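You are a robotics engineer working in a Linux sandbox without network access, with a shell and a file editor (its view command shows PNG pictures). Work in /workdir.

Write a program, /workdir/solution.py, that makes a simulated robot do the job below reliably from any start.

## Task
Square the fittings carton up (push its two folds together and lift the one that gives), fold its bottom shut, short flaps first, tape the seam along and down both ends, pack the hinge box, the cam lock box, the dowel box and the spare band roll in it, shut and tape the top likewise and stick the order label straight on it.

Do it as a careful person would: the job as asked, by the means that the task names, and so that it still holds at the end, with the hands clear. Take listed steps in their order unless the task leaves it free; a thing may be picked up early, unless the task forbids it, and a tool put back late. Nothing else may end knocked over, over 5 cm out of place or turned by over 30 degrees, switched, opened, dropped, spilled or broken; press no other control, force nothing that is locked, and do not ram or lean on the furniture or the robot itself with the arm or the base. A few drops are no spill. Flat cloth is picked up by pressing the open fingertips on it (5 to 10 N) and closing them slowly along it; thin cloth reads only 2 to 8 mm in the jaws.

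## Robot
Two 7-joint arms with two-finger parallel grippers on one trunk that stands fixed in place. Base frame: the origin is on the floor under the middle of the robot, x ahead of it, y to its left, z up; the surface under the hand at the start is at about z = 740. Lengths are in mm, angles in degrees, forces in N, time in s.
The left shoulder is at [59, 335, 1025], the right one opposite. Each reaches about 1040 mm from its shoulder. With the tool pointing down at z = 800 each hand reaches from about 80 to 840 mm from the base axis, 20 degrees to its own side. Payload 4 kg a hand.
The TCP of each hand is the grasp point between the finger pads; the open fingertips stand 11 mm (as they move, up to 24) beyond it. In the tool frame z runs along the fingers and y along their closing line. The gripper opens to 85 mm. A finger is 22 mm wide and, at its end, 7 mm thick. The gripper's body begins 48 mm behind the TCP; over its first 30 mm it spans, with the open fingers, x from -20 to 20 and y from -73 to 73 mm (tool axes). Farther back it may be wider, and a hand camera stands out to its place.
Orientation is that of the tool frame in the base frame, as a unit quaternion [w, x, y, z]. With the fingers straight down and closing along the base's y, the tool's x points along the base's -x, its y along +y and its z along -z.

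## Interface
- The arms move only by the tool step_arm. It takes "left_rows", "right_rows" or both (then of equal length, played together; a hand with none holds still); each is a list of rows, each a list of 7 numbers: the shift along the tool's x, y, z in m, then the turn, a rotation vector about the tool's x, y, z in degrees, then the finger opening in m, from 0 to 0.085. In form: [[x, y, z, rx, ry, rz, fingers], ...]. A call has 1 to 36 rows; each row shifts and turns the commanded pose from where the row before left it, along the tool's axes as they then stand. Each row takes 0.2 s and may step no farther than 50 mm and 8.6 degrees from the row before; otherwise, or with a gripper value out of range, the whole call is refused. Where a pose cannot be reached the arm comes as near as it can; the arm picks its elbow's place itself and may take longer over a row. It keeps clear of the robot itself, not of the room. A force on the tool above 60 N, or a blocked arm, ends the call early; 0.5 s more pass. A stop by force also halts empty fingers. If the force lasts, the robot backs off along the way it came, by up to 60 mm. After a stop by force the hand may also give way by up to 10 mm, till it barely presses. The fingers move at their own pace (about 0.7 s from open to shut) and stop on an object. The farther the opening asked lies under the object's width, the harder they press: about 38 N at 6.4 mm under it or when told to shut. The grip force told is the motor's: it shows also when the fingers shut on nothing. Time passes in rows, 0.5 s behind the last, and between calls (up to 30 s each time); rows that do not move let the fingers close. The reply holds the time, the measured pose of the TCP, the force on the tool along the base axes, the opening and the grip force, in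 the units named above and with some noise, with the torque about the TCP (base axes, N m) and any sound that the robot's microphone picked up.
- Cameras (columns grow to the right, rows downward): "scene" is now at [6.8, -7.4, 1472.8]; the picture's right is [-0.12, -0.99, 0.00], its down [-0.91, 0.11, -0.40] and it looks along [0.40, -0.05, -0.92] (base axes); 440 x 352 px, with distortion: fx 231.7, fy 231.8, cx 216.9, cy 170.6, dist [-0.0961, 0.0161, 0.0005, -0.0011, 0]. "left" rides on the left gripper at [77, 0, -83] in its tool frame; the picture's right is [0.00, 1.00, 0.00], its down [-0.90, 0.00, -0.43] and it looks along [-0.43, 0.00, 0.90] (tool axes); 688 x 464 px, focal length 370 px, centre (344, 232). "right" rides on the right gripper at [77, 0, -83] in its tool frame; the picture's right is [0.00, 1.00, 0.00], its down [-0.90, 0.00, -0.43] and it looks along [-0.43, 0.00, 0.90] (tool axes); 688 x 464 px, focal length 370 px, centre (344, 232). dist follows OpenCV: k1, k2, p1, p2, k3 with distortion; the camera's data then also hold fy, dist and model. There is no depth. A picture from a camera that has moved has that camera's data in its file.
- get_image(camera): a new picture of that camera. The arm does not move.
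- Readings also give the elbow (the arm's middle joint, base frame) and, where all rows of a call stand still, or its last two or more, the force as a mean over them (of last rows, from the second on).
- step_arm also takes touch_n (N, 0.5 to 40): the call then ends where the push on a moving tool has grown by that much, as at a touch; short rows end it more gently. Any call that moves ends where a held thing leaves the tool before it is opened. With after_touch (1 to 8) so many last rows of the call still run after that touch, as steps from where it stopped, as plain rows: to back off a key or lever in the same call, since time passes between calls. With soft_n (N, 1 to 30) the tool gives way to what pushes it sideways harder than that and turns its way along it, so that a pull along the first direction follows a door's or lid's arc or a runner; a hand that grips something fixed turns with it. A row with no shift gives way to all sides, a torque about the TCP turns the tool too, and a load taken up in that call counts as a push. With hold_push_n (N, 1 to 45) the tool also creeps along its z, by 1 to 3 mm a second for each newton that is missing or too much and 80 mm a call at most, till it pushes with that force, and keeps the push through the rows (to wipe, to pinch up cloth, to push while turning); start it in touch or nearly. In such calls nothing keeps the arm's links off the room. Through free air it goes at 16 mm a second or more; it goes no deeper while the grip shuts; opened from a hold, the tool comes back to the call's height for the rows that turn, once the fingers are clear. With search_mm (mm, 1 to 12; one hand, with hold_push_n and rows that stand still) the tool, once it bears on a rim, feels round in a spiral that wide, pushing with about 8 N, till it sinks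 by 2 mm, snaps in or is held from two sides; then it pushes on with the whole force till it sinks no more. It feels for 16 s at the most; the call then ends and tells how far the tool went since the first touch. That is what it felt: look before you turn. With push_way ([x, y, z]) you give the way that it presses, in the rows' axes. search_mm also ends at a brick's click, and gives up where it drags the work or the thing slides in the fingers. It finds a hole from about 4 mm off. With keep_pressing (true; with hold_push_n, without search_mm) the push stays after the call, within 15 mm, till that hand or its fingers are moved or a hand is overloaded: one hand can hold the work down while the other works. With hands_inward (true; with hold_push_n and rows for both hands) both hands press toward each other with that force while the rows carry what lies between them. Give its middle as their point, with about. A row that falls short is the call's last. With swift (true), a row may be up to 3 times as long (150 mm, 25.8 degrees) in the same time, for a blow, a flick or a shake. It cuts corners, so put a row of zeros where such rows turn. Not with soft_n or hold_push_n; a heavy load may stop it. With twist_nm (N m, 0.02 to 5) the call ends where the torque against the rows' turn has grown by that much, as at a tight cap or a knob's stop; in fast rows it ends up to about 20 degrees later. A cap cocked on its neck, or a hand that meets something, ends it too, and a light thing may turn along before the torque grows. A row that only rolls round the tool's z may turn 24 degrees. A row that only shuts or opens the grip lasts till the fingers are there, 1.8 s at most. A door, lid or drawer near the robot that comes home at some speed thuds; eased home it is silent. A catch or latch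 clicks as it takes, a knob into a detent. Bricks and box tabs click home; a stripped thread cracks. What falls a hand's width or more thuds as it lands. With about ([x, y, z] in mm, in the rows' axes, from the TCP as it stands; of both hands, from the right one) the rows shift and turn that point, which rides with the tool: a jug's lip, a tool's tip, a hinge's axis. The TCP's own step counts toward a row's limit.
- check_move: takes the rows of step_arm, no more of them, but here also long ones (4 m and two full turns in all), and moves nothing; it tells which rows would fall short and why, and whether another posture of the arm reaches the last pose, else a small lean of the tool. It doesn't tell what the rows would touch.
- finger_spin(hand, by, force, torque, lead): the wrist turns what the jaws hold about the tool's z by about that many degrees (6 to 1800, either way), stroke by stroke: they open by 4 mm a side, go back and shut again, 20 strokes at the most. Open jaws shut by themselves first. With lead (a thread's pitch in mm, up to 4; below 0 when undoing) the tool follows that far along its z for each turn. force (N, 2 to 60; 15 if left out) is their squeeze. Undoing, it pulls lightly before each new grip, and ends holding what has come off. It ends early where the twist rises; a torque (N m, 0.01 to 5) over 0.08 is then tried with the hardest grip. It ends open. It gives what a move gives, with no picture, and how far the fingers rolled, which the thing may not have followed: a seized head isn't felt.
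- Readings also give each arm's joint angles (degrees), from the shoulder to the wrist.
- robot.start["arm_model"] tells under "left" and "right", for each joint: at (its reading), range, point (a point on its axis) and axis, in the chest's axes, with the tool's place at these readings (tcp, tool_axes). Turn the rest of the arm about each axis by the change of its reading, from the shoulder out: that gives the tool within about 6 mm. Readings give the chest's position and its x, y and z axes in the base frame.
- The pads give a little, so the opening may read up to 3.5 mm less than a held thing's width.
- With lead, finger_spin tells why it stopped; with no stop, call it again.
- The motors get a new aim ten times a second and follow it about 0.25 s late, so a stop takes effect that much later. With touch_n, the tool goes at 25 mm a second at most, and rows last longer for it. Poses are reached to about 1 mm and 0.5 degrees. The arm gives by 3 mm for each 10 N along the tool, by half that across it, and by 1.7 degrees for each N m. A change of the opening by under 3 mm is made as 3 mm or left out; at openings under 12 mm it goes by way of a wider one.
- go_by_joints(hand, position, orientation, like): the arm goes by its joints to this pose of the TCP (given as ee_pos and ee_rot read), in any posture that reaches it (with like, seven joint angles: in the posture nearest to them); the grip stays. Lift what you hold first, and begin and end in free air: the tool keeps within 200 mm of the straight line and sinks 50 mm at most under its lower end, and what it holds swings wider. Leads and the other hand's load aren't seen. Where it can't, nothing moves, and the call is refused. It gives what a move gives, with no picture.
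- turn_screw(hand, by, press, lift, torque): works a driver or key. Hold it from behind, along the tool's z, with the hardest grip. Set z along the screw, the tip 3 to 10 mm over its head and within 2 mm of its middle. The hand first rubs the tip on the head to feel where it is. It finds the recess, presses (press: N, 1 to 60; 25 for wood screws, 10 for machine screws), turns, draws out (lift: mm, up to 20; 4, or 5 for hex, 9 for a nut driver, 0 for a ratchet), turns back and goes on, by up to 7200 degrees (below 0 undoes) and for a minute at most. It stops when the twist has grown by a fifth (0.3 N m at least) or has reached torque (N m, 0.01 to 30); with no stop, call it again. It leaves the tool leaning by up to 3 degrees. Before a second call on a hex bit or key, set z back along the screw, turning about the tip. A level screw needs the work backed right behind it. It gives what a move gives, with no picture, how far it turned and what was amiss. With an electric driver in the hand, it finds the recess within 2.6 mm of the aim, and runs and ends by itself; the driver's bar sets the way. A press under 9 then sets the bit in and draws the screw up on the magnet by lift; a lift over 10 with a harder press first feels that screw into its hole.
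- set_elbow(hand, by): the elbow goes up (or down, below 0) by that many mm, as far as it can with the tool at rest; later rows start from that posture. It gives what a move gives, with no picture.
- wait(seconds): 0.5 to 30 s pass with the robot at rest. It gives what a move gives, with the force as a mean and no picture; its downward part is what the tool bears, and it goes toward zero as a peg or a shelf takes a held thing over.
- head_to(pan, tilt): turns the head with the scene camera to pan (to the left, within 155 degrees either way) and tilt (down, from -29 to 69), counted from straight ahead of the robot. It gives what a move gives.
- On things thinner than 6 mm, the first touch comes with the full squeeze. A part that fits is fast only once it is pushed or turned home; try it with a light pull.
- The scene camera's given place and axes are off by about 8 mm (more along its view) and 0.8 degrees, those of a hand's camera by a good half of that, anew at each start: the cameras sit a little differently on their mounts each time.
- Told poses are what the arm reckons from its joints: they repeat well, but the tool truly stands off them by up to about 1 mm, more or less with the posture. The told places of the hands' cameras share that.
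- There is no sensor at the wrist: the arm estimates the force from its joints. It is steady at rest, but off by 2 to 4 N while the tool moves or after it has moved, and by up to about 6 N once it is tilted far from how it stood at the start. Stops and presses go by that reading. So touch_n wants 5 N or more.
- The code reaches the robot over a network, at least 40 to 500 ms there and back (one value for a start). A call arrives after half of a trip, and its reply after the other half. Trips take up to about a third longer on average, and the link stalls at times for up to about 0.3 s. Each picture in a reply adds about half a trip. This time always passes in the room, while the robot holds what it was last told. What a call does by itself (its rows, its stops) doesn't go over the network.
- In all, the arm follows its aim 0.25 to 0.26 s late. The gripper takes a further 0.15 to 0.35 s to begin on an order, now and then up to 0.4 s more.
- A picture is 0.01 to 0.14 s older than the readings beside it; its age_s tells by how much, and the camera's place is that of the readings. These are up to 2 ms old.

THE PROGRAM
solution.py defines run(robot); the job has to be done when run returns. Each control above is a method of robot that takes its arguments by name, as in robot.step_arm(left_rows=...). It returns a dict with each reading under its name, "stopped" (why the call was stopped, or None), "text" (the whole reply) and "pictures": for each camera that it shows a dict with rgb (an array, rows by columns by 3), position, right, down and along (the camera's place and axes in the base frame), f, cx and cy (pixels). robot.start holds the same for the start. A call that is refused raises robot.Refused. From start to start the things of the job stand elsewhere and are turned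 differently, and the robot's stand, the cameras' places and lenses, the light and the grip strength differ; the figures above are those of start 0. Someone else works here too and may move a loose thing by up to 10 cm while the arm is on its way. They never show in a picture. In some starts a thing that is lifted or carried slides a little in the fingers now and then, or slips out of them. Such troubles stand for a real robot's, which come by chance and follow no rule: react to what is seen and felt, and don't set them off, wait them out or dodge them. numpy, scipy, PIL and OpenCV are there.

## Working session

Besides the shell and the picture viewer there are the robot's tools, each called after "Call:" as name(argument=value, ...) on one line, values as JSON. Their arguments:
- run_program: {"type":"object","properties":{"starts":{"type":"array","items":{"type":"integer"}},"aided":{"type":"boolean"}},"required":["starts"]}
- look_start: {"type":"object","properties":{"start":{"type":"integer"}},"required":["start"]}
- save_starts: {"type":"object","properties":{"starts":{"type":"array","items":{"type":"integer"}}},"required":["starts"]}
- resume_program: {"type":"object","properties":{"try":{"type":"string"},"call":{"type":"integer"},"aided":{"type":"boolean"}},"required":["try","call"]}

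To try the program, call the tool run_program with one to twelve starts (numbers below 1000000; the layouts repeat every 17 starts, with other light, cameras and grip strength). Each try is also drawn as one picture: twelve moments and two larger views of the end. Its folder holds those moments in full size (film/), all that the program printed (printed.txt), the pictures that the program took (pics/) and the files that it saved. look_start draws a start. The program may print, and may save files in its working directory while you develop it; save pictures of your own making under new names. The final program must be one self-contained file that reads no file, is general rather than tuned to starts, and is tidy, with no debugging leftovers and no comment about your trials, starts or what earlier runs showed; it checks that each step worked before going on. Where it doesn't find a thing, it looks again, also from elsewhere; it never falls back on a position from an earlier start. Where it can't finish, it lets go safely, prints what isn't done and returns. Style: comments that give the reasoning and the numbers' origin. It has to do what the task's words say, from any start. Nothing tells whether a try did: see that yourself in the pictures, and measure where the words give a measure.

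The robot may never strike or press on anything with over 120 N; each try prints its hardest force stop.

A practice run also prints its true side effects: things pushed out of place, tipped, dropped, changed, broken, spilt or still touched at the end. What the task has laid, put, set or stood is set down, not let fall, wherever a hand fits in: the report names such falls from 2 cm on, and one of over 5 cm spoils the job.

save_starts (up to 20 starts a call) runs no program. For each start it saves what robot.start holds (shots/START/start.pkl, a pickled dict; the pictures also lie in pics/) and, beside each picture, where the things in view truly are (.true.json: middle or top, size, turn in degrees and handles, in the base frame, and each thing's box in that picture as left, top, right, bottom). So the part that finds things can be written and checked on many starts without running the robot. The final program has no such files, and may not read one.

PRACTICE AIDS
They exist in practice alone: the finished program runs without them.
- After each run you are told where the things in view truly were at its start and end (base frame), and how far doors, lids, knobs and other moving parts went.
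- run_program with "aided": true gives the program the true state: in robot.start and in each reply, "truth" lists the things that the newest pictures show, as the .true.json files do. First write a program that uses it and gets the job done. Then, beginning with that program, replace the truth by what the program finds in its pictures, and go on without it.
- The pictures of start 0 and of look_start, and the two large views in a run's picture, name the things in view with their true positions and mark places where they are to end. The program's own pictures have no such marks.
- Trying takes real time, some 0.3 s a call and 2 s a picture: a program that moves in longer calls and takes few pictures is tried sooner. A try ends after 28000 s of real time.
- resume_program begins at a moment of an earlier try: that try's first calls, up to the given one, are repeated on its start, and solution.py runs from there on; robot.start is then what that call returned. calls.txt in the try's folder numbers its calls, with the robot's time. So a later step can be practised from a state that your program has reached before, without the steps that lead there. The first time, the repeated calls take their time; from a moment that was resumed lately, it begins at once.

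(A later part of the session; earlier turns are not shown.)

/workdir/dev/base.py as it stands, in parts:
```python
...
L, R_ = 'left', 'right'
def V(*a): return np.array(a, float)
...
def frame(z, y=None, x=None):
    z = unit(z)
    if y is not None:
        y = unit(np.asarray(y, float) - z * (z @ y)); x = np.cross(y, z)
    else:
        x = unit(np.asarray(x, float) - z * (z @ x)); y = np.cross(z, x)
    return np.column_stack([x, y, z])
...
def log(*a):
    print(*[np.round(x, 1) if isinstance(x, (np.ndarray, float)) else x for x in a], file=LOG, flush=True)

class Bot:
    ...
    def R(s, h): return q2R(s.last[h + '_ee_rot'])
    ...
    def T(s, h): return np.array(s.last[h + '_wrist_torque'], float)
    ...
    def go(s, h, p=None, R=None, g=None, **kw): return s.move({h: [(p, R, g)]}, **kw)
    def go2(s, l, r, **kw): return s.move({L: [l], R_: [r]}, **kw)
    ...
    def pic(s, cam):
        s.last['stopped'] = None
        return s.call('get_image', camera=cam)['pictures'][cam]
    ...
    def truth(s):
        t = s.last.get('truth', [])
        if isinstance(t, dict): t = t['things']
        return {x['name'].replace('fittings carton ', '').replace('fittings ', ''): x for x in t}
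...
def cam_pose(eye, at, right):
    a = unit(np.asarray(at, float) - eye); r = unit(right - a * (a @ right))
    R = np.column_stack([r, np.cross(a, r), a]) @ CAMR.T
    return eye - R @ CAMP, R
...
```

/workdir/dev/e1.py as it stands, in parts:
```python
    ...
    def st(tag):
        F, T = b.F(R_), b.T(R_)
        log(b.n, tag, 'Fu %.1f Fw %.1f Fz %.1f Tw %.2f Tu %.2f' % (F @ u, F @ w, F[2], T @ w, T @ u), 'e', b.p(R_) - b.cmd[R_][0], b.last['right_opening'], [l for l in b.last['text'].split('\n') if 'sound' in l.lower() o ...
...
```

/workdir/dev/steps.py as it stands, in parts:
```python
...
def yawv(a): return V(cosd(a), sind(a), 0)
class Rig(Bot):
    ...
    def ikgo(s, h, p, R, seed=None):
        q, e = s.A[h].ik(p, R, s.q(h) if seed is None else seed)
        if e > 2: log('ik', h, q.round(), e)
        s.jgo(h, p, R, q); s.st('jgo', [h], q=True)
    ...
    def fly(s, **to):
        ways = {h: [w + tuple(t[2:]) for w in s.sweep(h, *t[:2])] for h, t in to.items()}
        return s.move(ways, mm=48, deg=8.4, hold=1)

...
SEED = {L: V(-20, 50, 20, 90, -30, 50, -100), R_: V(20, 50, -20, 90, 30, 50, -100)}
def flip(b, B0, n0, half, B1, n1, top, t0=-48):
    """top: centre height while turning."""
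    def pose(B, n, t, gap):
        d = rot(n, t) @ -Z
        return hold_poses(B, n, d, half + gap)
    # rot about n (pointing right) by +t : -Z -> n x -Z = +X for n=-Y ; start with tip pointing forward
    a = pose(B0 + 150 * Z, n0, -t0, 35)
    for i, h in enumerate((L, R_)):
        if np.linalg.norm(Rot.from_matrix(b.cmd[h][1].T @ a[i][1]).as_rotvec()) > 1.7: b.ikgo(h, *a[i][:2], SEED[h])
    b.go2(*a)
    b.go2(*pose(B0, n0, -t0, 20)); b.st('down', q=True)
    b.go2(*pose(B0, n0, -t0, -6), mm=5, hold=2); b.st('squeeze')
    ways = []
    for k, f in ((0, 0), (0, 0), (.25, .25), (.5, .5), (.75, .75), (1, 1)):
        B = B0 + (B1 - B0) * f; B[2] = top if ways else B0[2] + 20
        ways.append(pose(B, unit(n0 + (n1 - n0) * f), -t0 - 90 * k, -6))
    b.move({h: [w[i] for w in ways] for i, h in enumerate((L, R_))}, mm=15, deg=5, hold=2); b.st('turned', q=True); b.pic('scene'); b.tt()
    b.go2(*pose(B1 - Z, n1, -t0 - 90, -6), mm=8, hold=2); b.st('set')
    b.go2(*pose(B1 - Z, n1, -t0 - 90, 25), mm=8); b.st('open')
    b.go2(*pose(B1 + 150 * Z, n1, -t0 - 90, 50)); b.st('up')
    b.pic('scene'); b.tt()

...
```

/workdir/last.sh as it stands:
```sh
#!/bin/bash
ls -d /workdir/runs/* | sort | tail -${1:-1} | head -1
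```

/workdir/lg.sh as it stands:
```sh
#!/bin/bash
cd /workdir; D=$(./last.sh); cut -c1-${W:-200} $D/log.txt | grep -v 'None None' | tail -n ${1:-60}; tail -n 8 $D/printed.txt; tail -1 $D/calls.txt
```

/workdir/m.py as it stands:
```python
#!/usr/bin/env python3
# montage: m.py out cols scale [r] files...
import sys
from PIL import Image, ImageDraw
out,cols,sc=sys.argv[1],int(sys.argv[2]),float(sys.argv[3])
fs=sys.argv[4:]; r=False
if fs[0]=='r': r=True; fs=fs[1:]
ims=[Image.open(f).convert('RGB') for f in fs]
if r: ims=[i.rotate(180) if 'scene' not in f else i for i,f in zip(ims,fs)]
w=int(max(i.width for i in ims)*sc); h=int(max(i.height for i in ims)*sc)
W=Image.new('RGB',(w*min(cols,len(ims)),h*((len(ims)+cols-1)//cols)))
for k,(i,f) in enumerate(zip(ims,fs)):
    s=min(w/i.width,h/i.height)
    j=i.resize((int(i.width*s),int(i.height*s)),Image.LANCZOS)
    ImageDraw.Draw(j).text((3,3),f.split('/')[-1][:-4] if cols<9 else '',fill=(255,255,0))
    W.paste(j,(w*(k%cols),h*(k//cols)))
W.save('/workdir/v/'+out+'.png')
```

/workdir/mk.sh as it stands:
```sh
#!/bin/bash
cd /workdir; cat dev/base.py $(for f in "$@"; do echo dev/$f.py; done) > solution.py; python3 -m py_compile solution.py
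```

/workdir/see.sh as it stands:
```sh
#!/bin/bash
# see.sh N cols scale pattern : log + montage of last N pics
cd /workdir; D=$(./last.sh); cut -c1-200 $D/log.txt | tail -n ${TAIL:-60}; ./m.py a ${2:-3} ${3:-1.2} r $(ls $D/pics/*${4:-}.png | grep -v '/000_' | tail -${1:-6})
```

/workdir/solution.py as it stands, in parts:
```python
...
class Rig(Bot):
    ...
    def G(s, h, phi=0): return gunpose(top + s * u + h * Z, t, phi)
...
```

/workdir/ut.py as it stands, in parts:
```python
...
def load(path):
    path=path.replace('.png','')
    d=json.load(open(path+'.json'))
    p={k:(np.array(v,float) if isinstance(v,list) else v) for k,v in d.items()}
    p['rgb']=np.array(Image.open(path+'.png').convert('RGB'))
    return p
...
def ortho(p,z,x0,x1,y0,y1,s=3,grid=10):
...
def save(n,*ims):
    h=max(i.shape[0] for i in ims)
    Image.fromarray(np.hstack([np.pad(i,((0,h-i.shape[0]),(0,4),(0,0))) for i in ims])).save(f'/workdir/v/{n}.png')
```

```bash
cd /workdir
cat runs/026_start10/solution.py | tail -40; ls runs/028_start10 runs/028_start10/pics; cat runs/028_start10/log.txt | cut -c1-220; cat feas2.py; cat summ.py
```

```text
    b.pic('left')
    b.call('wait', seconds=10)
    b.go2((b.cmd[L][0] + 70 * Z + 40 * w,), (b.cmd[R_][0] + 70 * Z - 40 * w,), mm=10); b.pic('left'); b.st('rest')

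def gunpose(P, t, phi):
    gx = -Z * cosd(phi) - t * sind(phi); gy = -t * cosd(phi) + Z * sind(phi); gz = np.cross(gx, gy)
    return P - 183 * gx + 32 * gy + 8 * gz, frame(-gz, x=gx)
def pick_gun(b, H, gx):
    Rg = frame(-Z, x=gx)
    b.fly(right=(H + 250 * Z, Rg, 50)); b.go(R_, H + 60 * Z)
    b.go(R_, H + 8 * Z, mm=20); b.go(R_, g=0, hold=4)
    b.go(R_, H + 330 * Z, mm=25, hold=1)
def run(robot):
    b = Rig(robot)
    B = V(586, 88, 864); u = yawv(-28); w = np.cross(Z, u); top = B + 49.5 * Z
    def gun(tag):
        g = b.truth().get('red tape gun', {}); log(tag, g.get('centre'), g.get('yaw'), g.get('tilt'), b.last['right_opening'], b.last['right_grip_force'], b.F(R_), b.T(R_))
    b.go(R_, b.cmd[R_][0] + V(0, -120, 60))
    RL = frame(-Z * cosd(12) + u * sind(12), x=-u)
    b.go(L, b.cmd[L][0] + V(0, 30, 60))
    b.fly(left=at_tip(top - 75 * u + 90 * Z, RL, 56))
    b.go(L, *at_tip(top - 75 * u - 9 * Z, RL, 56), mm=8, hold=2); b.st('hold')
    H = V(546, -262, 769); Rg = frame(-Z, x=X)
    b.fly(right=(H + 250 * Z, Rg, 50)); b.pic('right'); gun('over')
    b.go(R_, H + 60 * Z); b.go(R_, H + 8 * Z, mm=20); gun('down'); b.go(R_, g=0, hold=4); gun('grip')
    for dz in (30, 100, 330): b.go(R_, H + dz * Z, mm=20, hold=1); gun('lift')
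    t = -u
    def G(s, h, phi=0): return gunpose(top + s * u + h * Z, t, phi)
    def st(tag): b.st(tag, [R_]); log('     T', b.T(R_), b.last.get('sound'), b.last['right_opening'], b.F(L))
    b.fly(right=G(165, 30)); gun('flown')
    b.go(R_, *G(145, -50), mm=15, hold=1); st('near')
    b.go(R_, *G(125.5, -50), mm=4, hold=2); st('touch')
    b.go(R_, *G(114, -50), mm=4, hold=5); st('press')
    b.go(R_, *G(114, -25), mm=5, hold=1); st('up')
    b.go(R_, *G(114, -2), mm=5, hold=1); st('up')
    b.go(R_, *G(112, 6), mm=3, hold=1); st('corner')
    b.go(R_, *G(100, 7), mm=3, hold=1); st('corner')
    b.go(R_, *G(70, 7), mm=5, hold=1); st('top')
    b.go(R_, *G(30, 7), mm=5, hold=1); st('top'); b.pic('scene'); b.pic('right'); gun('end')
    log(list(b.truth()))
runs/028_start10:
calls.txt
film
film.png
log.txt
pics
printed.txt
solution.py

runs/028_start10/pics:
144_left.json
144_left.png
150_left.json
150_left.png
155_scene.json
155_scene.png
162_scene.json
162_scene.png
164_scene.json
164_scene.png
1 corner Fu 1.4 Fw 0.8 Fz -4.1 Tw 0.14 Tu -0.31 e [-2.3  2.2  0.1] 22.0 ['heard: rip, rip'] 552,19,864 y-28 t90 W 92 . 87 B 90 90 90 90 T 0 . 
2 top Fu 2.9 Fw 0.5 Fz 2.5 Tw 0.30 Tu -0.15 e [-2.2  2.1  4.2] 22.0 ['heard: rip'] 553,19,864 y-28 t90 W 92 . 87 B 90 90 90 90 T 0 . 
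3 top Fu 2.8 Fw 0.8 Fz 4.1 Tw 0.17 Tu -0.27 e [-2.1  1.4  4.3] 22.0 ['heard: rip'] 552,19,864 y-28 t90 W 92 . 87 B 90 90 90 90 T 0 . 
4 top Fu 3.6 Fw -0.9 Fz 3.1 Tw 0.33 Tu -0.23 e [-3.2  2.2  4.3] 22.0 ['heard: rip'] 552,19,864 y-28 t90 W 92 . 87 B 90 90 90 90 T 0 . 
  call 5 stopped: stopped in row 2 (left hand): the held thing left the tool; the commanded pose is now the measured one
9 side l[617 146 934] e[-0 -1 10] F[-2 0 14] q[-17 68 -56 47 6 90 101] r[643 49 1109] e[0 -0 0] F[1 -1 -4] q[-27 78 -90 103 -1 -13 -102] | 553,19,864 y-28 t90 W 92 92 87 B 90 90 90 90 T . 0 . .
11 top0 Fu 3.1 Fw 0.2 Fz 6.8 Tw -0.03 Tu -0.16 e [ 0.1 -1.   5.3] 22.0 ['heard: rip, rip'] 552,19,864 y-28 t90 W 92 92 87 B 90 90 90 90 T 0 .
12 top-40 Fu 3.4 Fw -1.3 Fz 5.2 Tw -0.26 Tu -0.17 e [-0.2 -0.2  3.9] 22.0 ['heard: rip, rip'] 552,19,864 y-28 t90 W 92 92 87 B 90 90 90 90 T 0 .
13 top-80 Fu 2.1 Fw 0.2 Fz 2.3 Tw -0.48 Tu -0.09 e [-0.3  0.5  2.6] 22.0 ['heard: rip, rip'] 552,19,864 y-28 t90 W 92 92 87 B 90 90 90 90 T 0 .
14 top-105 Fu 2.3 Fw 0.2 Fz 3.3 Tw -0.51 Tu -0.30 e [-0.4 -0.5  1.6] 22.0 ['heard: rip'] 552,19,864 y-28 t90 W 92 92 87 B 90 90 90 90 T 0 .
16 corner Fu -0.9 Fw 0.2 Fz -3.7 Tw 0.77 Tu -0.34 e [-1.   0.  -0.1] 22.0 [] 552,19,864 y-28 t90 W 92 92 87 B 90 90 90 90 T 0 .
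17 wall Fu -2.2 Fw -0.4 Fz -2.9 Tw 0.96 Tu -0.37 e [-2.2  1.2  0.4] 22.4 ['heard: rip'] 553,19,864 y-28 t90 W 92 92 87 B 90 90 90 90 T 0 .
18 wall Fu -2.9 Fw -0.2 Fz -2.3 Tw 0.97 Tu -0.48 e [-2.4  0.8  0.5] 22.4 ['heard: rip'] 553,19,864 y-28 t90 W 92 92 87 B 90 90 90 90 T 0 .
20 tilt40 Fu -1.7 Fw -0.9 Fz -4.3 Tw 0.89 Tu -0.34 e [-2.2  0.6 -0.3] 22.4 ['heard: snap'] 553,19,864 y-28 t90 W 92 92 87 B 90 90 90 90 T . .
21 tilt35 Fu -2.5 Fw -0.4 Fz -2.5 Tw 0.73 Tu -0.23 e [-2.4  1.1  1.2] 22.4 [] 553,19,864 y-28 t90 W 92 92 87 B 90 90 90 90 T . .
22 tilt30 Fu -4.7 Fw -0.3 Fz -1.2 Tw 0.77 Tu -0.13 e [-3.8  1.6  2.3] 22.4 [] 553,19,864 y-28 t90 W 92 92 87 B 90 90 90 90 T . .
23 tilt25 Fu -6.0 Fw 0.4 Fz 1.8 Tw 0.80 Tu -0.26 e [-5.1  2.2  3.7] 22.4 [] 553,19,864 y-28 t90 W 92 92 87 B 90 90 90 90 T . .
24 tilt20 Fu -7.2 Fw 0.1 Fz 5.7 Tw 0.86 Tu -0.33 e [-6.4  3.3  6. ] 22.4 [] 553,19,864 y-28 t90 W 92 92 87 B 90 90 90 90 T . .
25 tilt12 Fu -7.5 Fw -1.2 Fz 11.6 Tw 1.01 Tu -0.21 e [-7.6  3.1 10.3] 22.4 [] 553,19,864 y-28 t90 W 92 92 87 B 90 90 90 90 T . .
27 away Fu 0.9 Fw -0.8 Fz -3.2 Tw 0.24 Tu -0.42 e [-0.5  0.3  0.4] 22.0 [] 553,19,864 y-28 t90 W 92 92 87 B 90 90 90 90 T 0 .
28 q l[617 145 934] e[0 -1 10] F[-1 -1 13] q[-17 68 -56 47 6 90 101] r[403 176 1057] e[-1 0 0] F[0 -1 -3] q[4 72 -78 132 1 -72 -92] | 553,19,864 y-28 t90 W 92 92 87 B 90 90 90 90 T 0 . 1 .
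import os; os.chdir('/tmp'); import sys; sys.path.insert(0,'/workdir')
os.environ['OMP_NUM_THREADS']='1'
from kin import *
exec(open('/workdir/dev/base.py').read())
from multiprocessing import Pool
A=ARM['right']
def gunpose(P,t,phi,beta):
    gx=-Z*cosd(phi)-t*sind(phi); gy=-t*cosd(phi)+Z*sind(phi); gz=np.cross(gx,gy)
    return P-183*gx+32*gy, frame(-gz*cosd(beta)+gx*sind(beta),x=gx*cosd(beta)+gz*sind(beta))
def traj(C,psi,zt,beta):
    t=V(-cosd(psi),sind(psi),0)
    return [gunpose(V(*C,zt+h)+s*t,t,phi,beta) for s,h,phi in [(-140,-50,-5),(-126,12,0),(-40,12,10),(40,12,25),(126,12,45),(130,-50,52),(150,-60,20)]]
rng=np.random.default_rng(0)
seeds=[V(-29, 99, -100, 105, 43, 20, -103),V(0,40,-15,95,15,45,-30),V(0,60,-60,100,60,60,-30),V(-30,60,-60,100,120,-60,-150),V(-60,90,-110,100,0,60,-60),V(-60,60,-40,120,100,80,-60)]
def best(T):
    bm=(-99,None)
    for s in seeds:
        q,e=A.ik(*T[3],s,30)
        if e>2: continue
        m=A.margin(q); ok=True
        for seq in (T[4:],T[2::-1]):
            q1=q
            for p,R in seq:
                q1,e=A.ik(p,R,q1,18); m=min(m,A.margin(q1))
                el=A.fk(q1)[2][3]
                if e>2 or el[2]<880 or el[1]>-150: ok=False;break
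            if not ok: break
        if ok and m>bm[0]: bm=(m,q)
        if bm[0]>12: break
    return bm
def job(a):
    beta,psi,cx,cy=a
    return int(min(best(traj((cx,cy),psi,zt,beta))[0] for zt in (844,919)))
if __name__=='__main__':
  P=Pool(4)
  for beta in (0,30,55):
    for psi in (0,30,60,90):
        r=P.map(job,[(beta,psi,cx,cy) for cx in (440,510,580,650) for cy in (-40,40,120)])
        print('beta',beta,'psi',psi,' | '.join(' '.join('%3d'%x for x in r[i:i+3]) for i in (0,3,6,9)),flush=True)
import json,glob,pickle
for s in range(17):
    th={}
    for c in ['scene','right','left']:
        for t in json.load(open(f'shots/{s}/pics/000_{c}.true.json'))['things']:
            th[t['name']]=t
    st=pickle.load(open(f'shots/{s}/start.pkl','rb'))
    print('---',s, st['left_ee_pos'],st['right_ee_pos'],st['chest position'],st['head pan, tilt'])
    for n in ['fittings carton','fittings carton inside','red tape gun','order label','hinge box','cam lock box','dowel box','spare band roll']:
        t=th.get(n)
        if t: print('  ',n,t.get('centre',t.get('top')),t['size'],t['yaw'],t.get('foot_top_z'),t.get('handles',''))
    print('  ',[ (n[16:],t.get('now'),t['pivot']) for n,t in th.items() if 'wall' in n])
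    print('  ',[n for n in th if 'carton' not in n and n not in ['red tape gun','order label','hinge box','cam lock box','dowel box','spare band roll']])
```

View /workdir/start0/pics/000_scene.png

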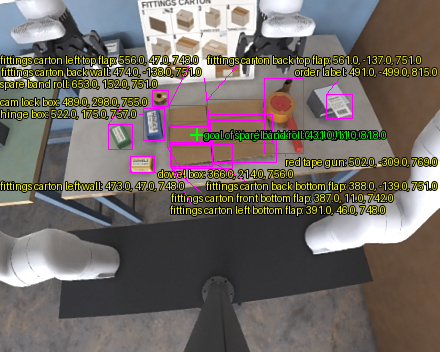

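```bash
cd /workdir; cat > summ2.py <<'E'
import json,glob,pickle
for s in range(17):
    th={}
    for c in ['scene','right','left']:
        for t in json.load(open(f'shots/{s}/pics/000_{c}.true.json'))['things']:
            th[t['name']]=t
    o='%2d '%s
    for n,k in [('fittings carton','C'),('red tape gun','G'),('order label','L'),('hinge box','h'),('cam lock box','c'),('dowel box','d'),('spare band roll','r')]:
        t=th.get(n)
        if t:
            c=t.get('centre',t.get('top')); o+='%s(%d,%d|%d) '%(k,c[0],c[1],t['yaw'])
    print(o)
print(json.dumps(json.load(open('shots/10/pics/000_scene.true.json'))['things'])[:6000])
E
python3 summ2.py; python3 - <<'E'
import sys; sys.path.insert(0,'/workdir')
from ut import *
ims=[]
for s in range(17):
    p=load(f'/workdir/shots/{s}/pics/000_scene')
    im=ortho(p,745,250,950,-700,600,s=.36,grid=0).copy()
    cv2.putText(im,str(s),(3,15),0,.6,(255,255,0),2)
    ims.append(im)
ims+= [ims[0]*0]*3
Image.fromarray(np.vstack([np.hstack(ims[i:i+4]) for i in range(0,20,4)])).save('/workdir/v/a.png')
E
```

```text
 0 C(473,12|-90) G(502,-309|0) L(491,-499|-77) h(522,175|-174) c(489,298|-155) d(366,214|-96) r(653,152|-107) 
 1 C(520,139|-33) G(557,-135|7) L(489,-318|-114) h(747,512|147) c(571,311|144) d(563,412|-104) r(613,569|129) 
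 2 C(661,174|-95) G(650,-158|-7) L(584,-328|-91) h(649,375|-96) c(791,460|112) d(611,512|-57) r(550,367|25) 
 3 C(543,94|-115) G(568,-270|15) L(438,-446|-92) h(621,279|-155) c(577,385|93) d(428,321|-18) r(471,446|-24) 
 4 C(629,211|-83) L(643,-290|-121) h(844,366|-37) c(747,531|127) d(624,387|-2) r(651,558|14) 
 5 C(515,65|-90) G(538,-295|0) L(552,-450|-90) h(670,341|-20) c(541,293|177) d(457,289|104) r(473,387|-56) 
 6 C(622,161|-85) G(610,-174|5) L(542,-347|-100) h(733,573|-28) c(801,186|51) d(619,356|-68) r(515,408|169) 
 7 C(572,152|-93) G(618,-245|0) L(546,-393|-82) h(675,403|-143) c(534,429|67) d(538,318|161) r(861,281|56) 
 8 C(502,29|-82) G(590,-280|2) L(568,-467|-111) h(740,222|64) c(708,51|13) d(589,316|-89) r(452,199|42) 
 9 C(685,230|-94) L(733,-338|-76) h(732,509|8) c(624,459|-88) d(540,439|-41) r(541,608|-155) 
10 C(565,115|-90) G(588,-245|0) L(602,-400|-90) h(520,476|-166) c(757,216|80) d(703,437|179) r(425,279|-145) 
11 C(631,148|-89) G(647,-178|-4) L(698,-332|-94) h(779,408|142) c(645,463|-108) d(577,328|143) r(497,513|25) 
12 C(515,65|-90) G(538,-295|0) L(552,-450|-90) h(687,256|19) c(399,284|-126) d(501,453|-93) r(591,345|-175) 
13 C(662,140|-75) G(608,-249|-7) L(675,-428|-95) h(663,331|22) c(483,296|66) d(502,419|-105) r(772,479|-138) 
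14 C(570,76|-84) G(573,-271|-5) L(654,-426|-108) h(712,394|-81) c(598,311|38) d(488,248|-120) r(506,470|-22) 
15 C(528,55|-87) G(652,-331|1) L(555,-514|-71) h(788,189|3) c(637,233|-61) d(769,91|-174) r(527,336|178) 
16 C(468,90|-96) G(539,-265|-6) L(472,-420|-97) h(650,325|80) c(494,353|-93) d(401,311|-26) r(453,476|177) 
[{"name": "fittings carton", "centre": [565.0, 115.0, 742.0], "size": [220.0, 96.0, 4.0], "yaw": -90.0, "tilt": 0, "foot_top_z": [740.0, 743.0]}, {"name": "hinge box", "centre": [520.0, 476.0, 757.0], "size": [110.0, 55.0, 35.0], "yaw": -166.0, "tilt": 0, "foot_top_z": [740.0, 775.0], "box": [98, 163, 117, 191]}, {"name": "fittings carton inside", "top": [523.0, 115.0, 818.0], "size": [208.0, 138.0], "yaw": -90.0}, {"name": "cam lock box", "centre": [757.0, 216.0, 755.0], "size": [80.0, 50.0, 30.0], "yaw": 80.0, "tilt": 0, "foot_top_z": [740.0, 770.0], "box": [169, 132, 190, 146]}, {"name": "dowel box", "centre": [703.0, 437.0, 756.0], "size": [70.0, 45.0, 32.0], "yaw": 179.0, "tilt": 0, "foot_top_z": [740.0, 772.0], "box": [122, 137, 138, 153]}, {"name": "spare band roll", "centre": [425.0, 279.0, 751.0], "size": [55.0, 57.0, 22.0], "yaw": -145.0, "tilt": 0, "foot_top_z": [740.0, 762.0], "box": [140, 193, 157, 209]}, {"name": "order label", "centre": [602.0, -400.0, 815.0], "size": [60.0, 90.0, 0.0], "yaw": -90.0, "tilt": 0, "foot_top_z": [814.0, 816.0], "box": [317, 157, 337, 175]}, {"name": "fittings carton back bottom flap", "centre": [479.0, -35.0, 751.0], "handles": [[449.0, -71.0, 751.0]], "moves": "turns", "axis": [0.0, -1.0, 0.0], "pivot": [517.0, -35.0, 751.0], "now": 0.0, "shut_open": [90.0, 0.0], "box": [204, 185, 262, 206]}, {"name": "fittings carton back wall", "centre": [565.0, -35.0, 751.0], "moves": "turns", "axis": [-1.0, 0.0, 0.0], "pivot":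 [565.0, -145.0, 749.0], "now": 178.0, "shut_open": [90.0, 0.0], "box": [204, 166, 262, 189]}, {"name": "fittings carton left bottom flap", "centre": [483.0, 150.0, 748.0], "handles": [[453.0, 126.0, 749.0]], "moves": "turns", "axis": [0.0, -1.0, 0.03], "pivot": [521.0, 150.0, 748.0], "now": 0.0, "shut_open": [90.0, 0.0], "box": [165, 182, 205, 201]}, {"name": "red tape gun", "centre": [588.0, -245.0, 769.0], "size": [307.0, 125.0, 58.0], "yaw": 0.0, "tilt": 0, "foot_top_z": [740.0, 798.0], "handles": [[495.0, -262.0, 769.0]], "box": [268, 141, 298, 209]}, {"name": "fittings carton back top flap", "centre": [651.0, -35.0, 751.0], "handles": [[681.0, -35.0, 751.0]], "moves": "turns", "axis": [0.0, 1.0, 0.0], "pivot": [613.0, -35.0, 751.0], "now": 0.0, "shut_open": [90.0, 0.0], "box": [208, 152, 260, 169]}, {"name": "fittings carton left wall", "centre": [565.0, 150.0, 748.0], "moves": "turns", "axis": [-1.0, 0.0, 0.0], "pivot": [565.0, 75.0, 749.0], "now": 2.0, "shut_open": [90.0, 0.0], "box": [167, 165, 207, 184]}, {"name": "fittings carton front bottom flap", "centre": [479.0, 115.0, 742.0], "handles": [[449.0, 150.0, 742.0]], "moves": "turns", "axis": [0.0, 1.0, 0.0], "pivot": [517.0, 115.0, 742.0], "now": 0.0, "shut_open": [90.0, 0.0], "box": [165, 186, 221, 205]}, {"name": "fittings carton left top flap", "centre": [647.0, 150.0, 748.0], "handles": [[677.0, 150.0, 748.0]], "moves": "turns", "axis": [0.0, 1.0, -0.03], "pivot": [609.0, 150.0, 748.0], "now": 0.0, "shut_open": [90.0, 0.0], "box": [173, 152, 208, 167]}, {"name": "fittings carton front top flap", "centre": [651.0, 115.0, 742.0], "handles": [[681.0, 115.0, 742.0]], "moves": "turns", "axis": [0.0, -1.0, 0.0], "pivot": [613.0, 115.0, 742.0], "now": 0.0, "shut_open": [90.0, 0.0]}]
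```

View /workdir/v/a.png

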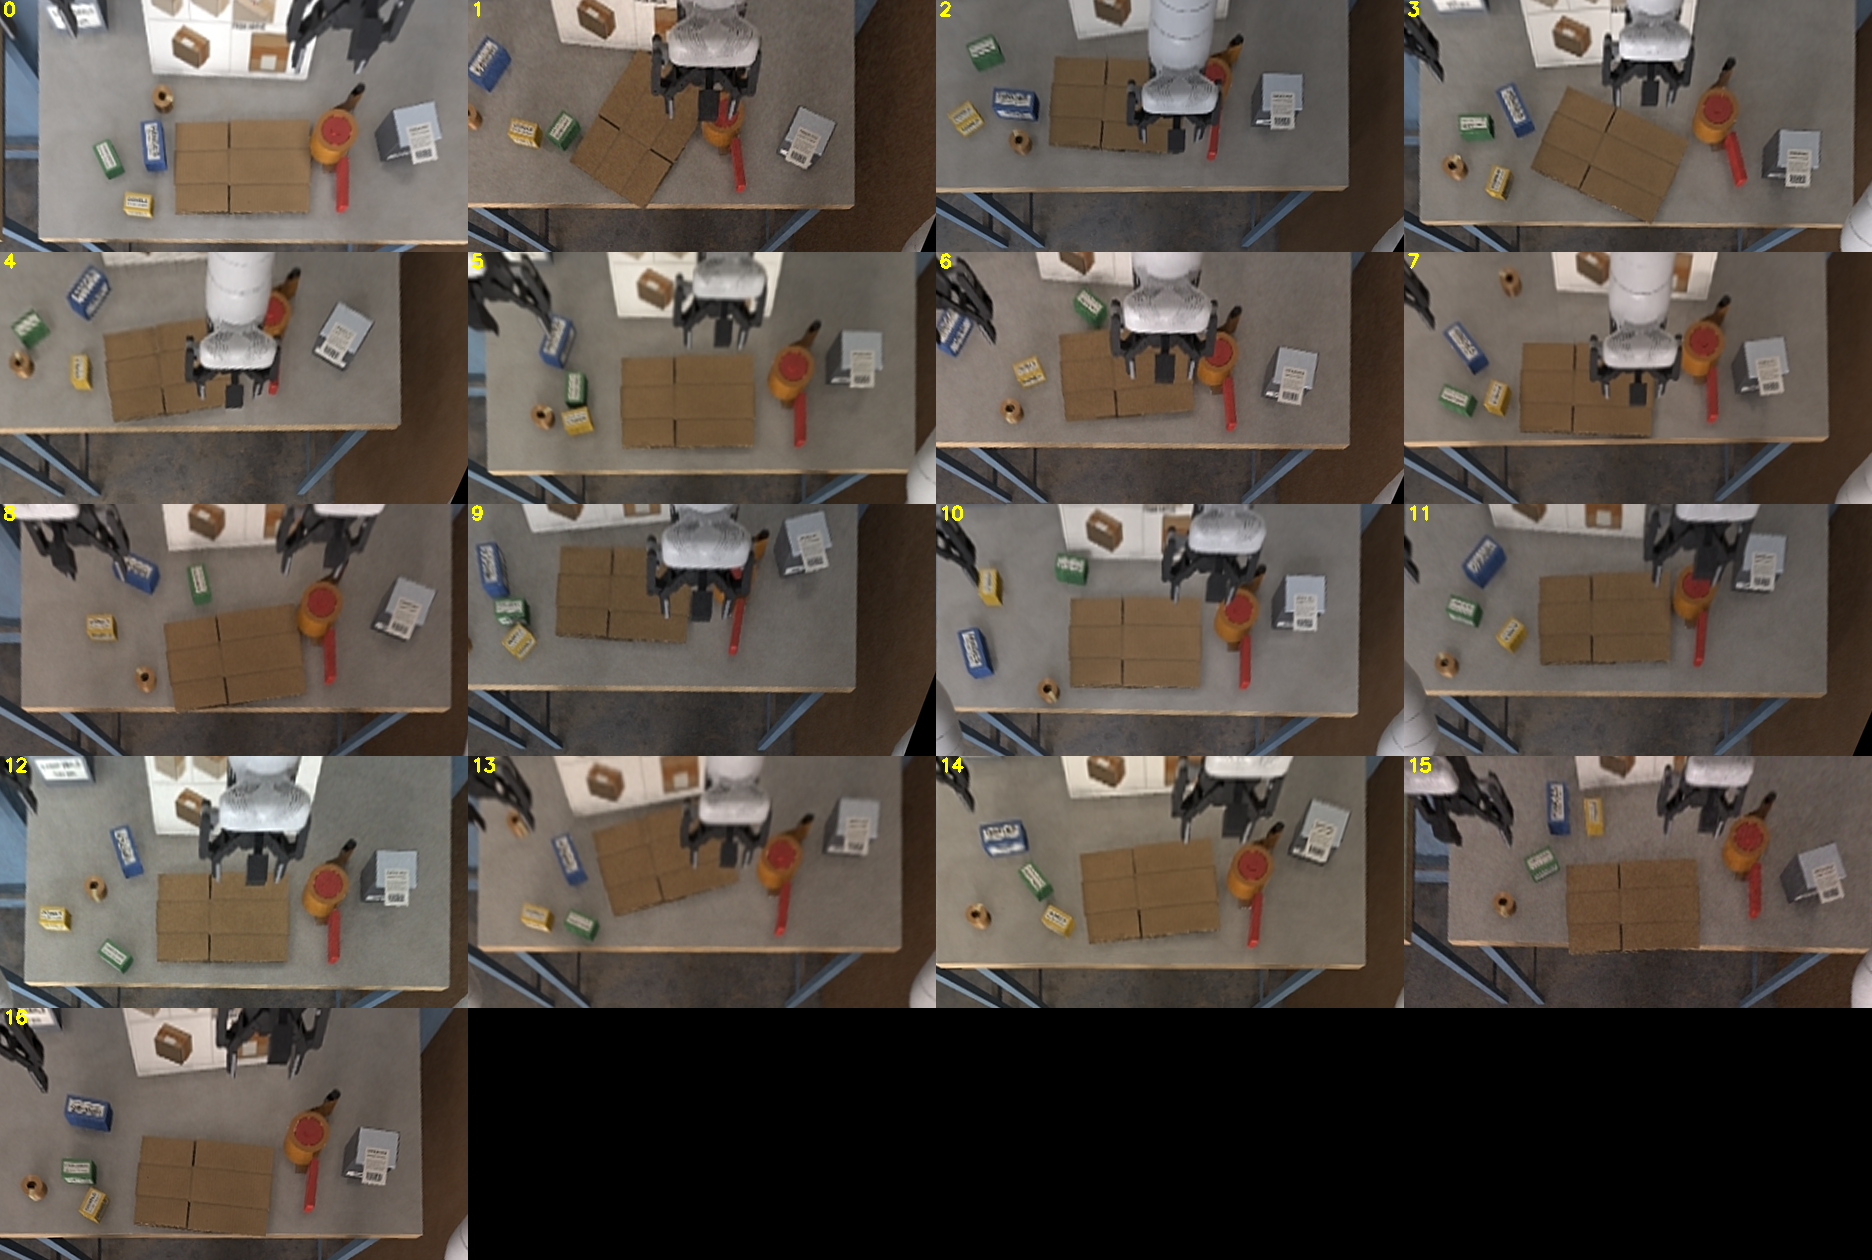

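```bash
cd /workdir
cat > dev/e2.py <<'E'
def run(robot):
    b = Rig(robot); b.grip[L] = 60
    B = V(586, 88, 864); u = yawv(-28); w = np.cross(Z, u); top = B + 49.5 * Z
    b.cmd[L] = (b.p(L) - V(0, -1, 10), b.R(L))
    b.go(L, b.p(L) + 10 * Z, mm=3, g=70); b.go(L, b.p(L) + 100 * Z + 150 * w)
    H = V(546, -262, 769); Rg = frame(-Z, x=X)
    b.go(R_, b.cmd[R_][0] + 90 * Z)
    b.fly(right=(H + 280 * Z, Rg)); b.st('over', q=True); b.pic('right')
    b.go(R_, H + 50 * Z); b.go(R_, H + 8 * Z, mm=6, hold=2); b.st('down', [R_]); log(b.T(R_))
    b.go(R_, g=50, hold=3); b.go(R_, H + 250 * Z); b.pic('right'); log(b.truth().get('red tape gun'))
    # look at both end walls
    b.fly(right=(*cam_pose(top + 190 * u + 110 * Z - 60 * w, top + 113 * u - 40 * Z, w), 85)); b.pic('right'); b.st('far', q=True)
    b.go(R_, b.cmd[R_][0] - 250 * w + 50 * Z)
    b.fly(left=(*cam_pose(top - 230 * u + 110 * Z + 60 * w, top - 113 * u - 40 * Z, -w), 85)); b.pic('left'); b.st('near', q=True)
    b.go(L, b.cmd[L][0] + 200 * w + 80 * Z)
    flip(b, B, -w, 78, V(586, 88, 853), -w, 920, -52)
    flip(b, V(586, 88, 853), -w, 78, V(586, 88, 791), -w, 900, -58)
    for k, v in b.truth().items(): log(k, v)
E
python3 - <<'E'
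import re
s=open('/workdir/dev/steps.py').read()
s=s.replace("""    for i, h in enumerate((L, R_)):
        if np.linalg.norm(Rot.from_matrix(b.cmd[h][1].T @ a[i][1]).as_rotvec()) > 1.7: b.ikgo(h, *a[i][:2], SEED[h])
    b.go2(*a)
""","""    b.fly(left=a[0], right=a[1]); b.st('above', q=True)
""")
open('/workdir/dev/steps.py','w').write(s)
E
./mk.sh arm steps e2; grep -n "" runs/028_start10/calls.txt | tail -3
```

```text
121:121 288.7 s get_image
122:122 292.3 s step_arm
123:123 292.5 s get_image
```

Call:
resume_program(try="028_start10", call=123, aided=true)

```text
start 10: the program ran to its end; ended at 368 s after 35 calls; force stops 2, the hardest at 70 N; side effects: pk carton right top is still touched; pk carton front top is still touched; pk carton does not stay where it was left; picture: runs/029_start10/film.png
truly, at the start (base frame, mm): fittings carton middle [565.0, 115.0, 742.0], turned -90.0 degrees; hinge box middle [520.0, 476.0, 757.0], turned -166.0 degrees; fittings carton inside top [523.0, 115.0, 818.0], turned -90.0 degrees; cam lock box middle [757.0, 216.0, 755.0], turned 80.0 degrees; dowel box middle [703.0, 437.0, 756.0], turned 179.0 degrees; spare band roll middle [425.0, 279.0, 751.0], turned -145.0 degrees; order label middle [602.0, -400.0, 815.0], turned -90.0 degrees; fittings carton back bottom flap middle [479.0, -35.0, 751.0], turned to 0.0 degrees (shut 90.0, open 0.0); fittings carton back wall middle [565.0, -35.0, 751.0], turned to 178.0 degrees (shut 90.0, open 0.0); fittings carton left bottom flap middle [483.0, 150.0, 748.0], turned to 0.0 degrees (shut 90.0, open 0.0); red tape gun middle [588.0, -245.0, 769.0], turned 0.0 degrees; fittings carton back top flap middle [651.0, -35.0, 751.0], turned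 to 0.0 degrees (shut 90.0, open 0.0); fittings carton left wall middle [565.0, 150.0, 748.0], turned to 2.0 degrees (shut 90.0, open 0.0); fittings carton front bottom flap middle [479.0, 115.0, 742.0], turned to 0.0 degrees (shut 90.0, open 0.0); fittings carton left top flap middle [647.0, 150.0, 748.0], turned to 0.0 degrees (shut 90.0, open 0.0); fittings carton front top flap middle [651.0, 115.0, 742.0], turned to 0.0 degrees (shut 90.0, open 0.0)
truly, at the end (base frame, mm): fittings carton middle [483.0, 9.0, 858.0], turned -69.0 degrees; hinge box middle [659.0, 497.0, 757.0], turned 176.0 degrees; fittings carton inside top [477.0, 96.0, 870.0], turned -69.0 degrees; cam lock box middle [757.0, 216.0, 755.0], turned 80.0 degrees; dowel box middle [706.0, 435.0, 756.0], turned 177.0 degrees; spare band roll middle [425.0, 279.0, 751.0], turned -145.0 degrees; order label middle [602.0, -400.0, 815.0], turned -90.0 degrees; fittings carton right wall middle [521.0, 64.0, 979.0], turned to 87.4 degrees (shut 90.0, open 0.0); fittings carton right top flap middle [594.0, 32.0, 963.0], turned to 13.4 degrees (shut 90.0, open 0.0); fittings carton back top flap middle [627.0, 114.0, 871.0], turned to -3.1 degrees (shut 90.0, open 0.0); fittings carton right bottom flap middle [479.0, 88.0, 946.0], turned to 89.9 degrees (shut 90.0, open 0.0); fittings carton back wall middle [547.0, 147.0, 879.0], turned to 92.6 degrees (shut 90.0, open 0.0); fittings carton front top flap middle [561.0, -25.0, 850.0], turned to 1.1 degrees (shut 90.0, open 0.0); fittings carton front bottom flap middle [455.0, 63.0, 866.0], turned to 90.2 degrees (shut 90.0, open 0.0); fittings carton back bottom flap middle [488.0, 132.0, 880.0], turned to 90.3 degrees (shut 90.0, open 0.0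); carton leaflet middle [899.0, 20.0, 873.0], turned -90.0 degrees
truly, parts that move: fittings carton back bottom flap turns from 90 (shut) to 0 (open) degrees: 0 at the start, 0 to 90.3 on the way, 90.3 at the end; fittings carton back wall turns from 90 (shut) to 0 (open) degrees: 178 at the start, 87.8 to 178 on the way, 92.6 at the end; fittings carton left bottom flap turns from 90 (shut) to 0 (open) degrees: 0 at the start, 0 to 90 on the way, 90 at the end; fittings carton back top flap turns from 90 (shut) to 0 (open) degrees: 0 at the start, -3.1 to 0 on the way, -3.1 at the end; fittings carton left wall turns from 90 (shut) to 0 (open) degrees: 2 at the start, 2 to 92.2 on the way, 92.1 at the end; fittings carton front bottom flap turns from 90 (shut) to 0 (open) degrees: 0 at the start, 0 to 90.3 on the way, 90.2 at the end; fittings carton left top flap turns from 90 (shut) to 0 (open) degrees: 0 at the start, 0 to 1.3 on the way, 1.3 at the end; fittings carton front top flap turns from 90 (shut) to 0 (open) degrees: 0 at the start, -0.2 to 1.7 on the way, 1.1 at the end
```

```bash
cd /workdir; W=240 ./lg.sh 40 | head -32; TAIL=0 ./see.sh 6 3 1
```

```text
17 above l[610 201 999] e[-33 -0 -18] F[-0 -0 -2] q[-42 39 -47 100 -40 37 44] r[525 -20 1100] e[2 3 84] F[1 0 0] q[43 48 20 25 -4 117 126] | 474,-34,854 y-129 t88 W . 92 87 B . 90 90 90 T 1 0 0 -3
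18 down l[702 222 881] e[67 34 15] F[-1 2 -2] q[-34 58 -40 85 -35 35 48] r[539 75 985] e[8 85 119] F[1 0 0] q[45 66 17 7 -6 118 116] | 474,-34,854 y-129 t88 W . 92 87 B . 90 90 90 T 1 0 0 -3
19 squeeze l[687 210 864] e[63 45 -3] F[-0 1 0] r[557 65 975] e[14 51 108] F[1 0 0] | 474,-34,854 y-129 t88 W . 92 87 B . 90 90 90 T 1 0 0 -3
20 turned l[651 194 905] e[23 32 -18] F[-0 -1 0] q[32 58 31 45 -6 90 -62] r[553 20 1017] e[5 9 94] F[2 -4 6] q[3 29 -42 125 -21 -37 106] | 474,-27,854 y-131 t88 W . 92 87 B . 90 90 90 T 1 0 0 -3
21 T  474,-27,854 y-131 t88 W . 92 87 B . 90 90 90 T . 0 0 -3
  call 22 stopped: stopped in row 11 (right hand): the arm was blocked (hand on something outside); the commanded pose is now the measured one
22 set l[697 207 856] e[0 0 0] F[-1 -3 1] r[570 57 1018] e[0 0 0] F[2 -3 1] | 487,6,854 y49 t93 W . 87 92 B . 90 90 90 T . 0 0 -3
  call 23 stopped: stopped in row 7 (right hand): the force on the tool passed its limit at 70 N (the readings are from after the stop); the commanded pose is now the me
23 open l[688 202 858] e[0 0 0] F[-1 -0 2] r[553 63 1020] e[0 0 0] F[1 -1 1] | 495,-23,855 y25 t93 W . 87 92 B . 90 90 90 T . 0 0 -3
24 up l[688 202 858] e[33 -10 -148] F[-1 -0 1] r[552 54 1019] e[31 93 13] F[2 -1 1] | 493,-22,854 y50 t93 W . 87 92 B . 90 90 90 T . 0 0 -3
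25 T  493,-22,854 y50 t93 W . 87 92 B . 90 90 90 T . 0 0 -3
sweep cost left 732.5
27 above l[682 200 851] e[39 -1 -154] F[-2 -2 1] q[32 66 73 72 -82 90 -175] r[562 56 1018] e[38 78 13] F[2 -1 -1] q[48 28 6 84 17 42 113] | 493,-22,854 y50 t93 W . 87 92 B . 90 90 90 T . 0 0 -3
  call 28 stopped: stopped in row 1 (left hand): the arm was blocked (arm near the other arm); the commanded pose is now the measured one
28 down l[682 200 851] e[0 0 0] F[-2 -2 1] q[32 66 73 72 -82 90 -175] r[561 56 1018] e[0 0 0] F[2 -1 -1] q[48 27 6 84 17 42 113] | 493,-22,854 y50 t93 W . 87 92 B . 90 90 90 T . 0 0 -3
29 squeeze l[674 196 852] e[51 30 -3] F[-4 -2 -1] r[559 52 1003] e[17 38 148] F[2 -1 -1] | 493,-22,854 y50 t93 W . 87 92 B . 90 90 90 T . 0 0 -3
30 turned l[672 244 854] e[44 82 -49] F[2 0 -1] q[-16 76 5 99 -115 100 -126] r[557 -1 1038] e[10 -12 135] F[-1 -10 34] q[-31 80 -71 126 37 -47 139] | 499,12,854 y47 t93 W . 87 92 B . 90 90 90 T . 0 0 -3
31 T  499,12,854 y47 t93 W . 87 92 B . 90 90 90 T . 0 0 -3
  call 32 stopped: stopped in row 8 (right hand): the force on the tool passed its limit at 63 N (the readings are from after the stop); the commanded pose is now the me
32 set l[676 203 853] e[0 0 0] F[2 -1 -1] r[563 37 1036] e[0 0 0] F[1 -1 2] | 503,59,854 y46 t93 W . 87 92 B . 90 90 90 T . 0 0 -3
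  call 33 stopped: stopped in row 4 (left hand): the arm was blocked (forearm on something outside); the commanded pose is now the measured one
33 open l[678 202 864] e[0 0 0] F[1 -0 -2] r[563 34 1024] e[0 0 0] F[1 -3 5] | 504,60,855 y19 t93 W . 87 92 B . 90 90 90 T . 2 0 -3
34 up l[667 206 898] e[13 -6 -47] F[1 3 -1] r[541 -1 995] e[20 37 50] F[-2 0 23] | 483,9,858 y-68 t84 W . 87 92 B . 89 90 90 T . 13 1 -3
35 T  483,9,858 y-69 t85 W . 87 92 B . 89 90 90 T . 13 1 -3
carton {'name': 'fittings carton', 'centre': [483.0, 9.0, 858.0], 'size': [220.0, 96.0, 4.0], 'yaw': -69.0, 'tilt': 85, 'foot_top_z': [744.0, 972.0]}
hinge box {'name': 'hinge box', 'centre': [659.0, 497.0, 757.0], 'size': [110.0, 55.0, 35.0], 'yaw': 176.0, 'tilt': 0, 'foot_top_z': [740.0, 775.0]}
inside {'name': 'fittings carton inside', 'top': [477.0, 96.0, 870.0], 'size': [208.0, 138.0], 'yaw': -69.0}
cam lock box {'name': 'cam lock box', 'centre': [757.0, 216.0, 755.0], 'size': [80.0, 50.0, 30.0], 'yaw': 80.0, 'tilt': 0, 'foot_top_z': [740.0, 770.0]}
dowel box {'name': 'dowel box', 'centre': [706.0, 435.0, 756.0], 'size': [70.0, 45.0, 32.0], 'yaw': 177.0, 'tilt': 0, 'foot_top_z': [740.0, 772.0]}
spare band roll {'name': 'spare band roll', 'centre': [425.0, 279.0, 751.0], 'size': [55.0, 57.0, 22.0], 'yaw': -145.0, 'tilt': 0, 'foot_top_z': [740.0, 762.0]}
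order label {'name': 'order label', 'centre': [602.0, -400.0, 815.0], 'size': [60.0, 90.0, 0.0], 'yaw': -90.0, 'tilt': 0, 'foot_top_z': [814.0, 816.0]}
right wall {'name': 'fittings carton right wall', 'centre': [521.0, 64.0, 979.0], 'moves': 'turns', 'axis': [-0.91, 0.41, 0.1], 'pivot': [489.0, -3.0, 967.0], 'now': 87.4, 'shut_open': [90.0, 0.0]}
```

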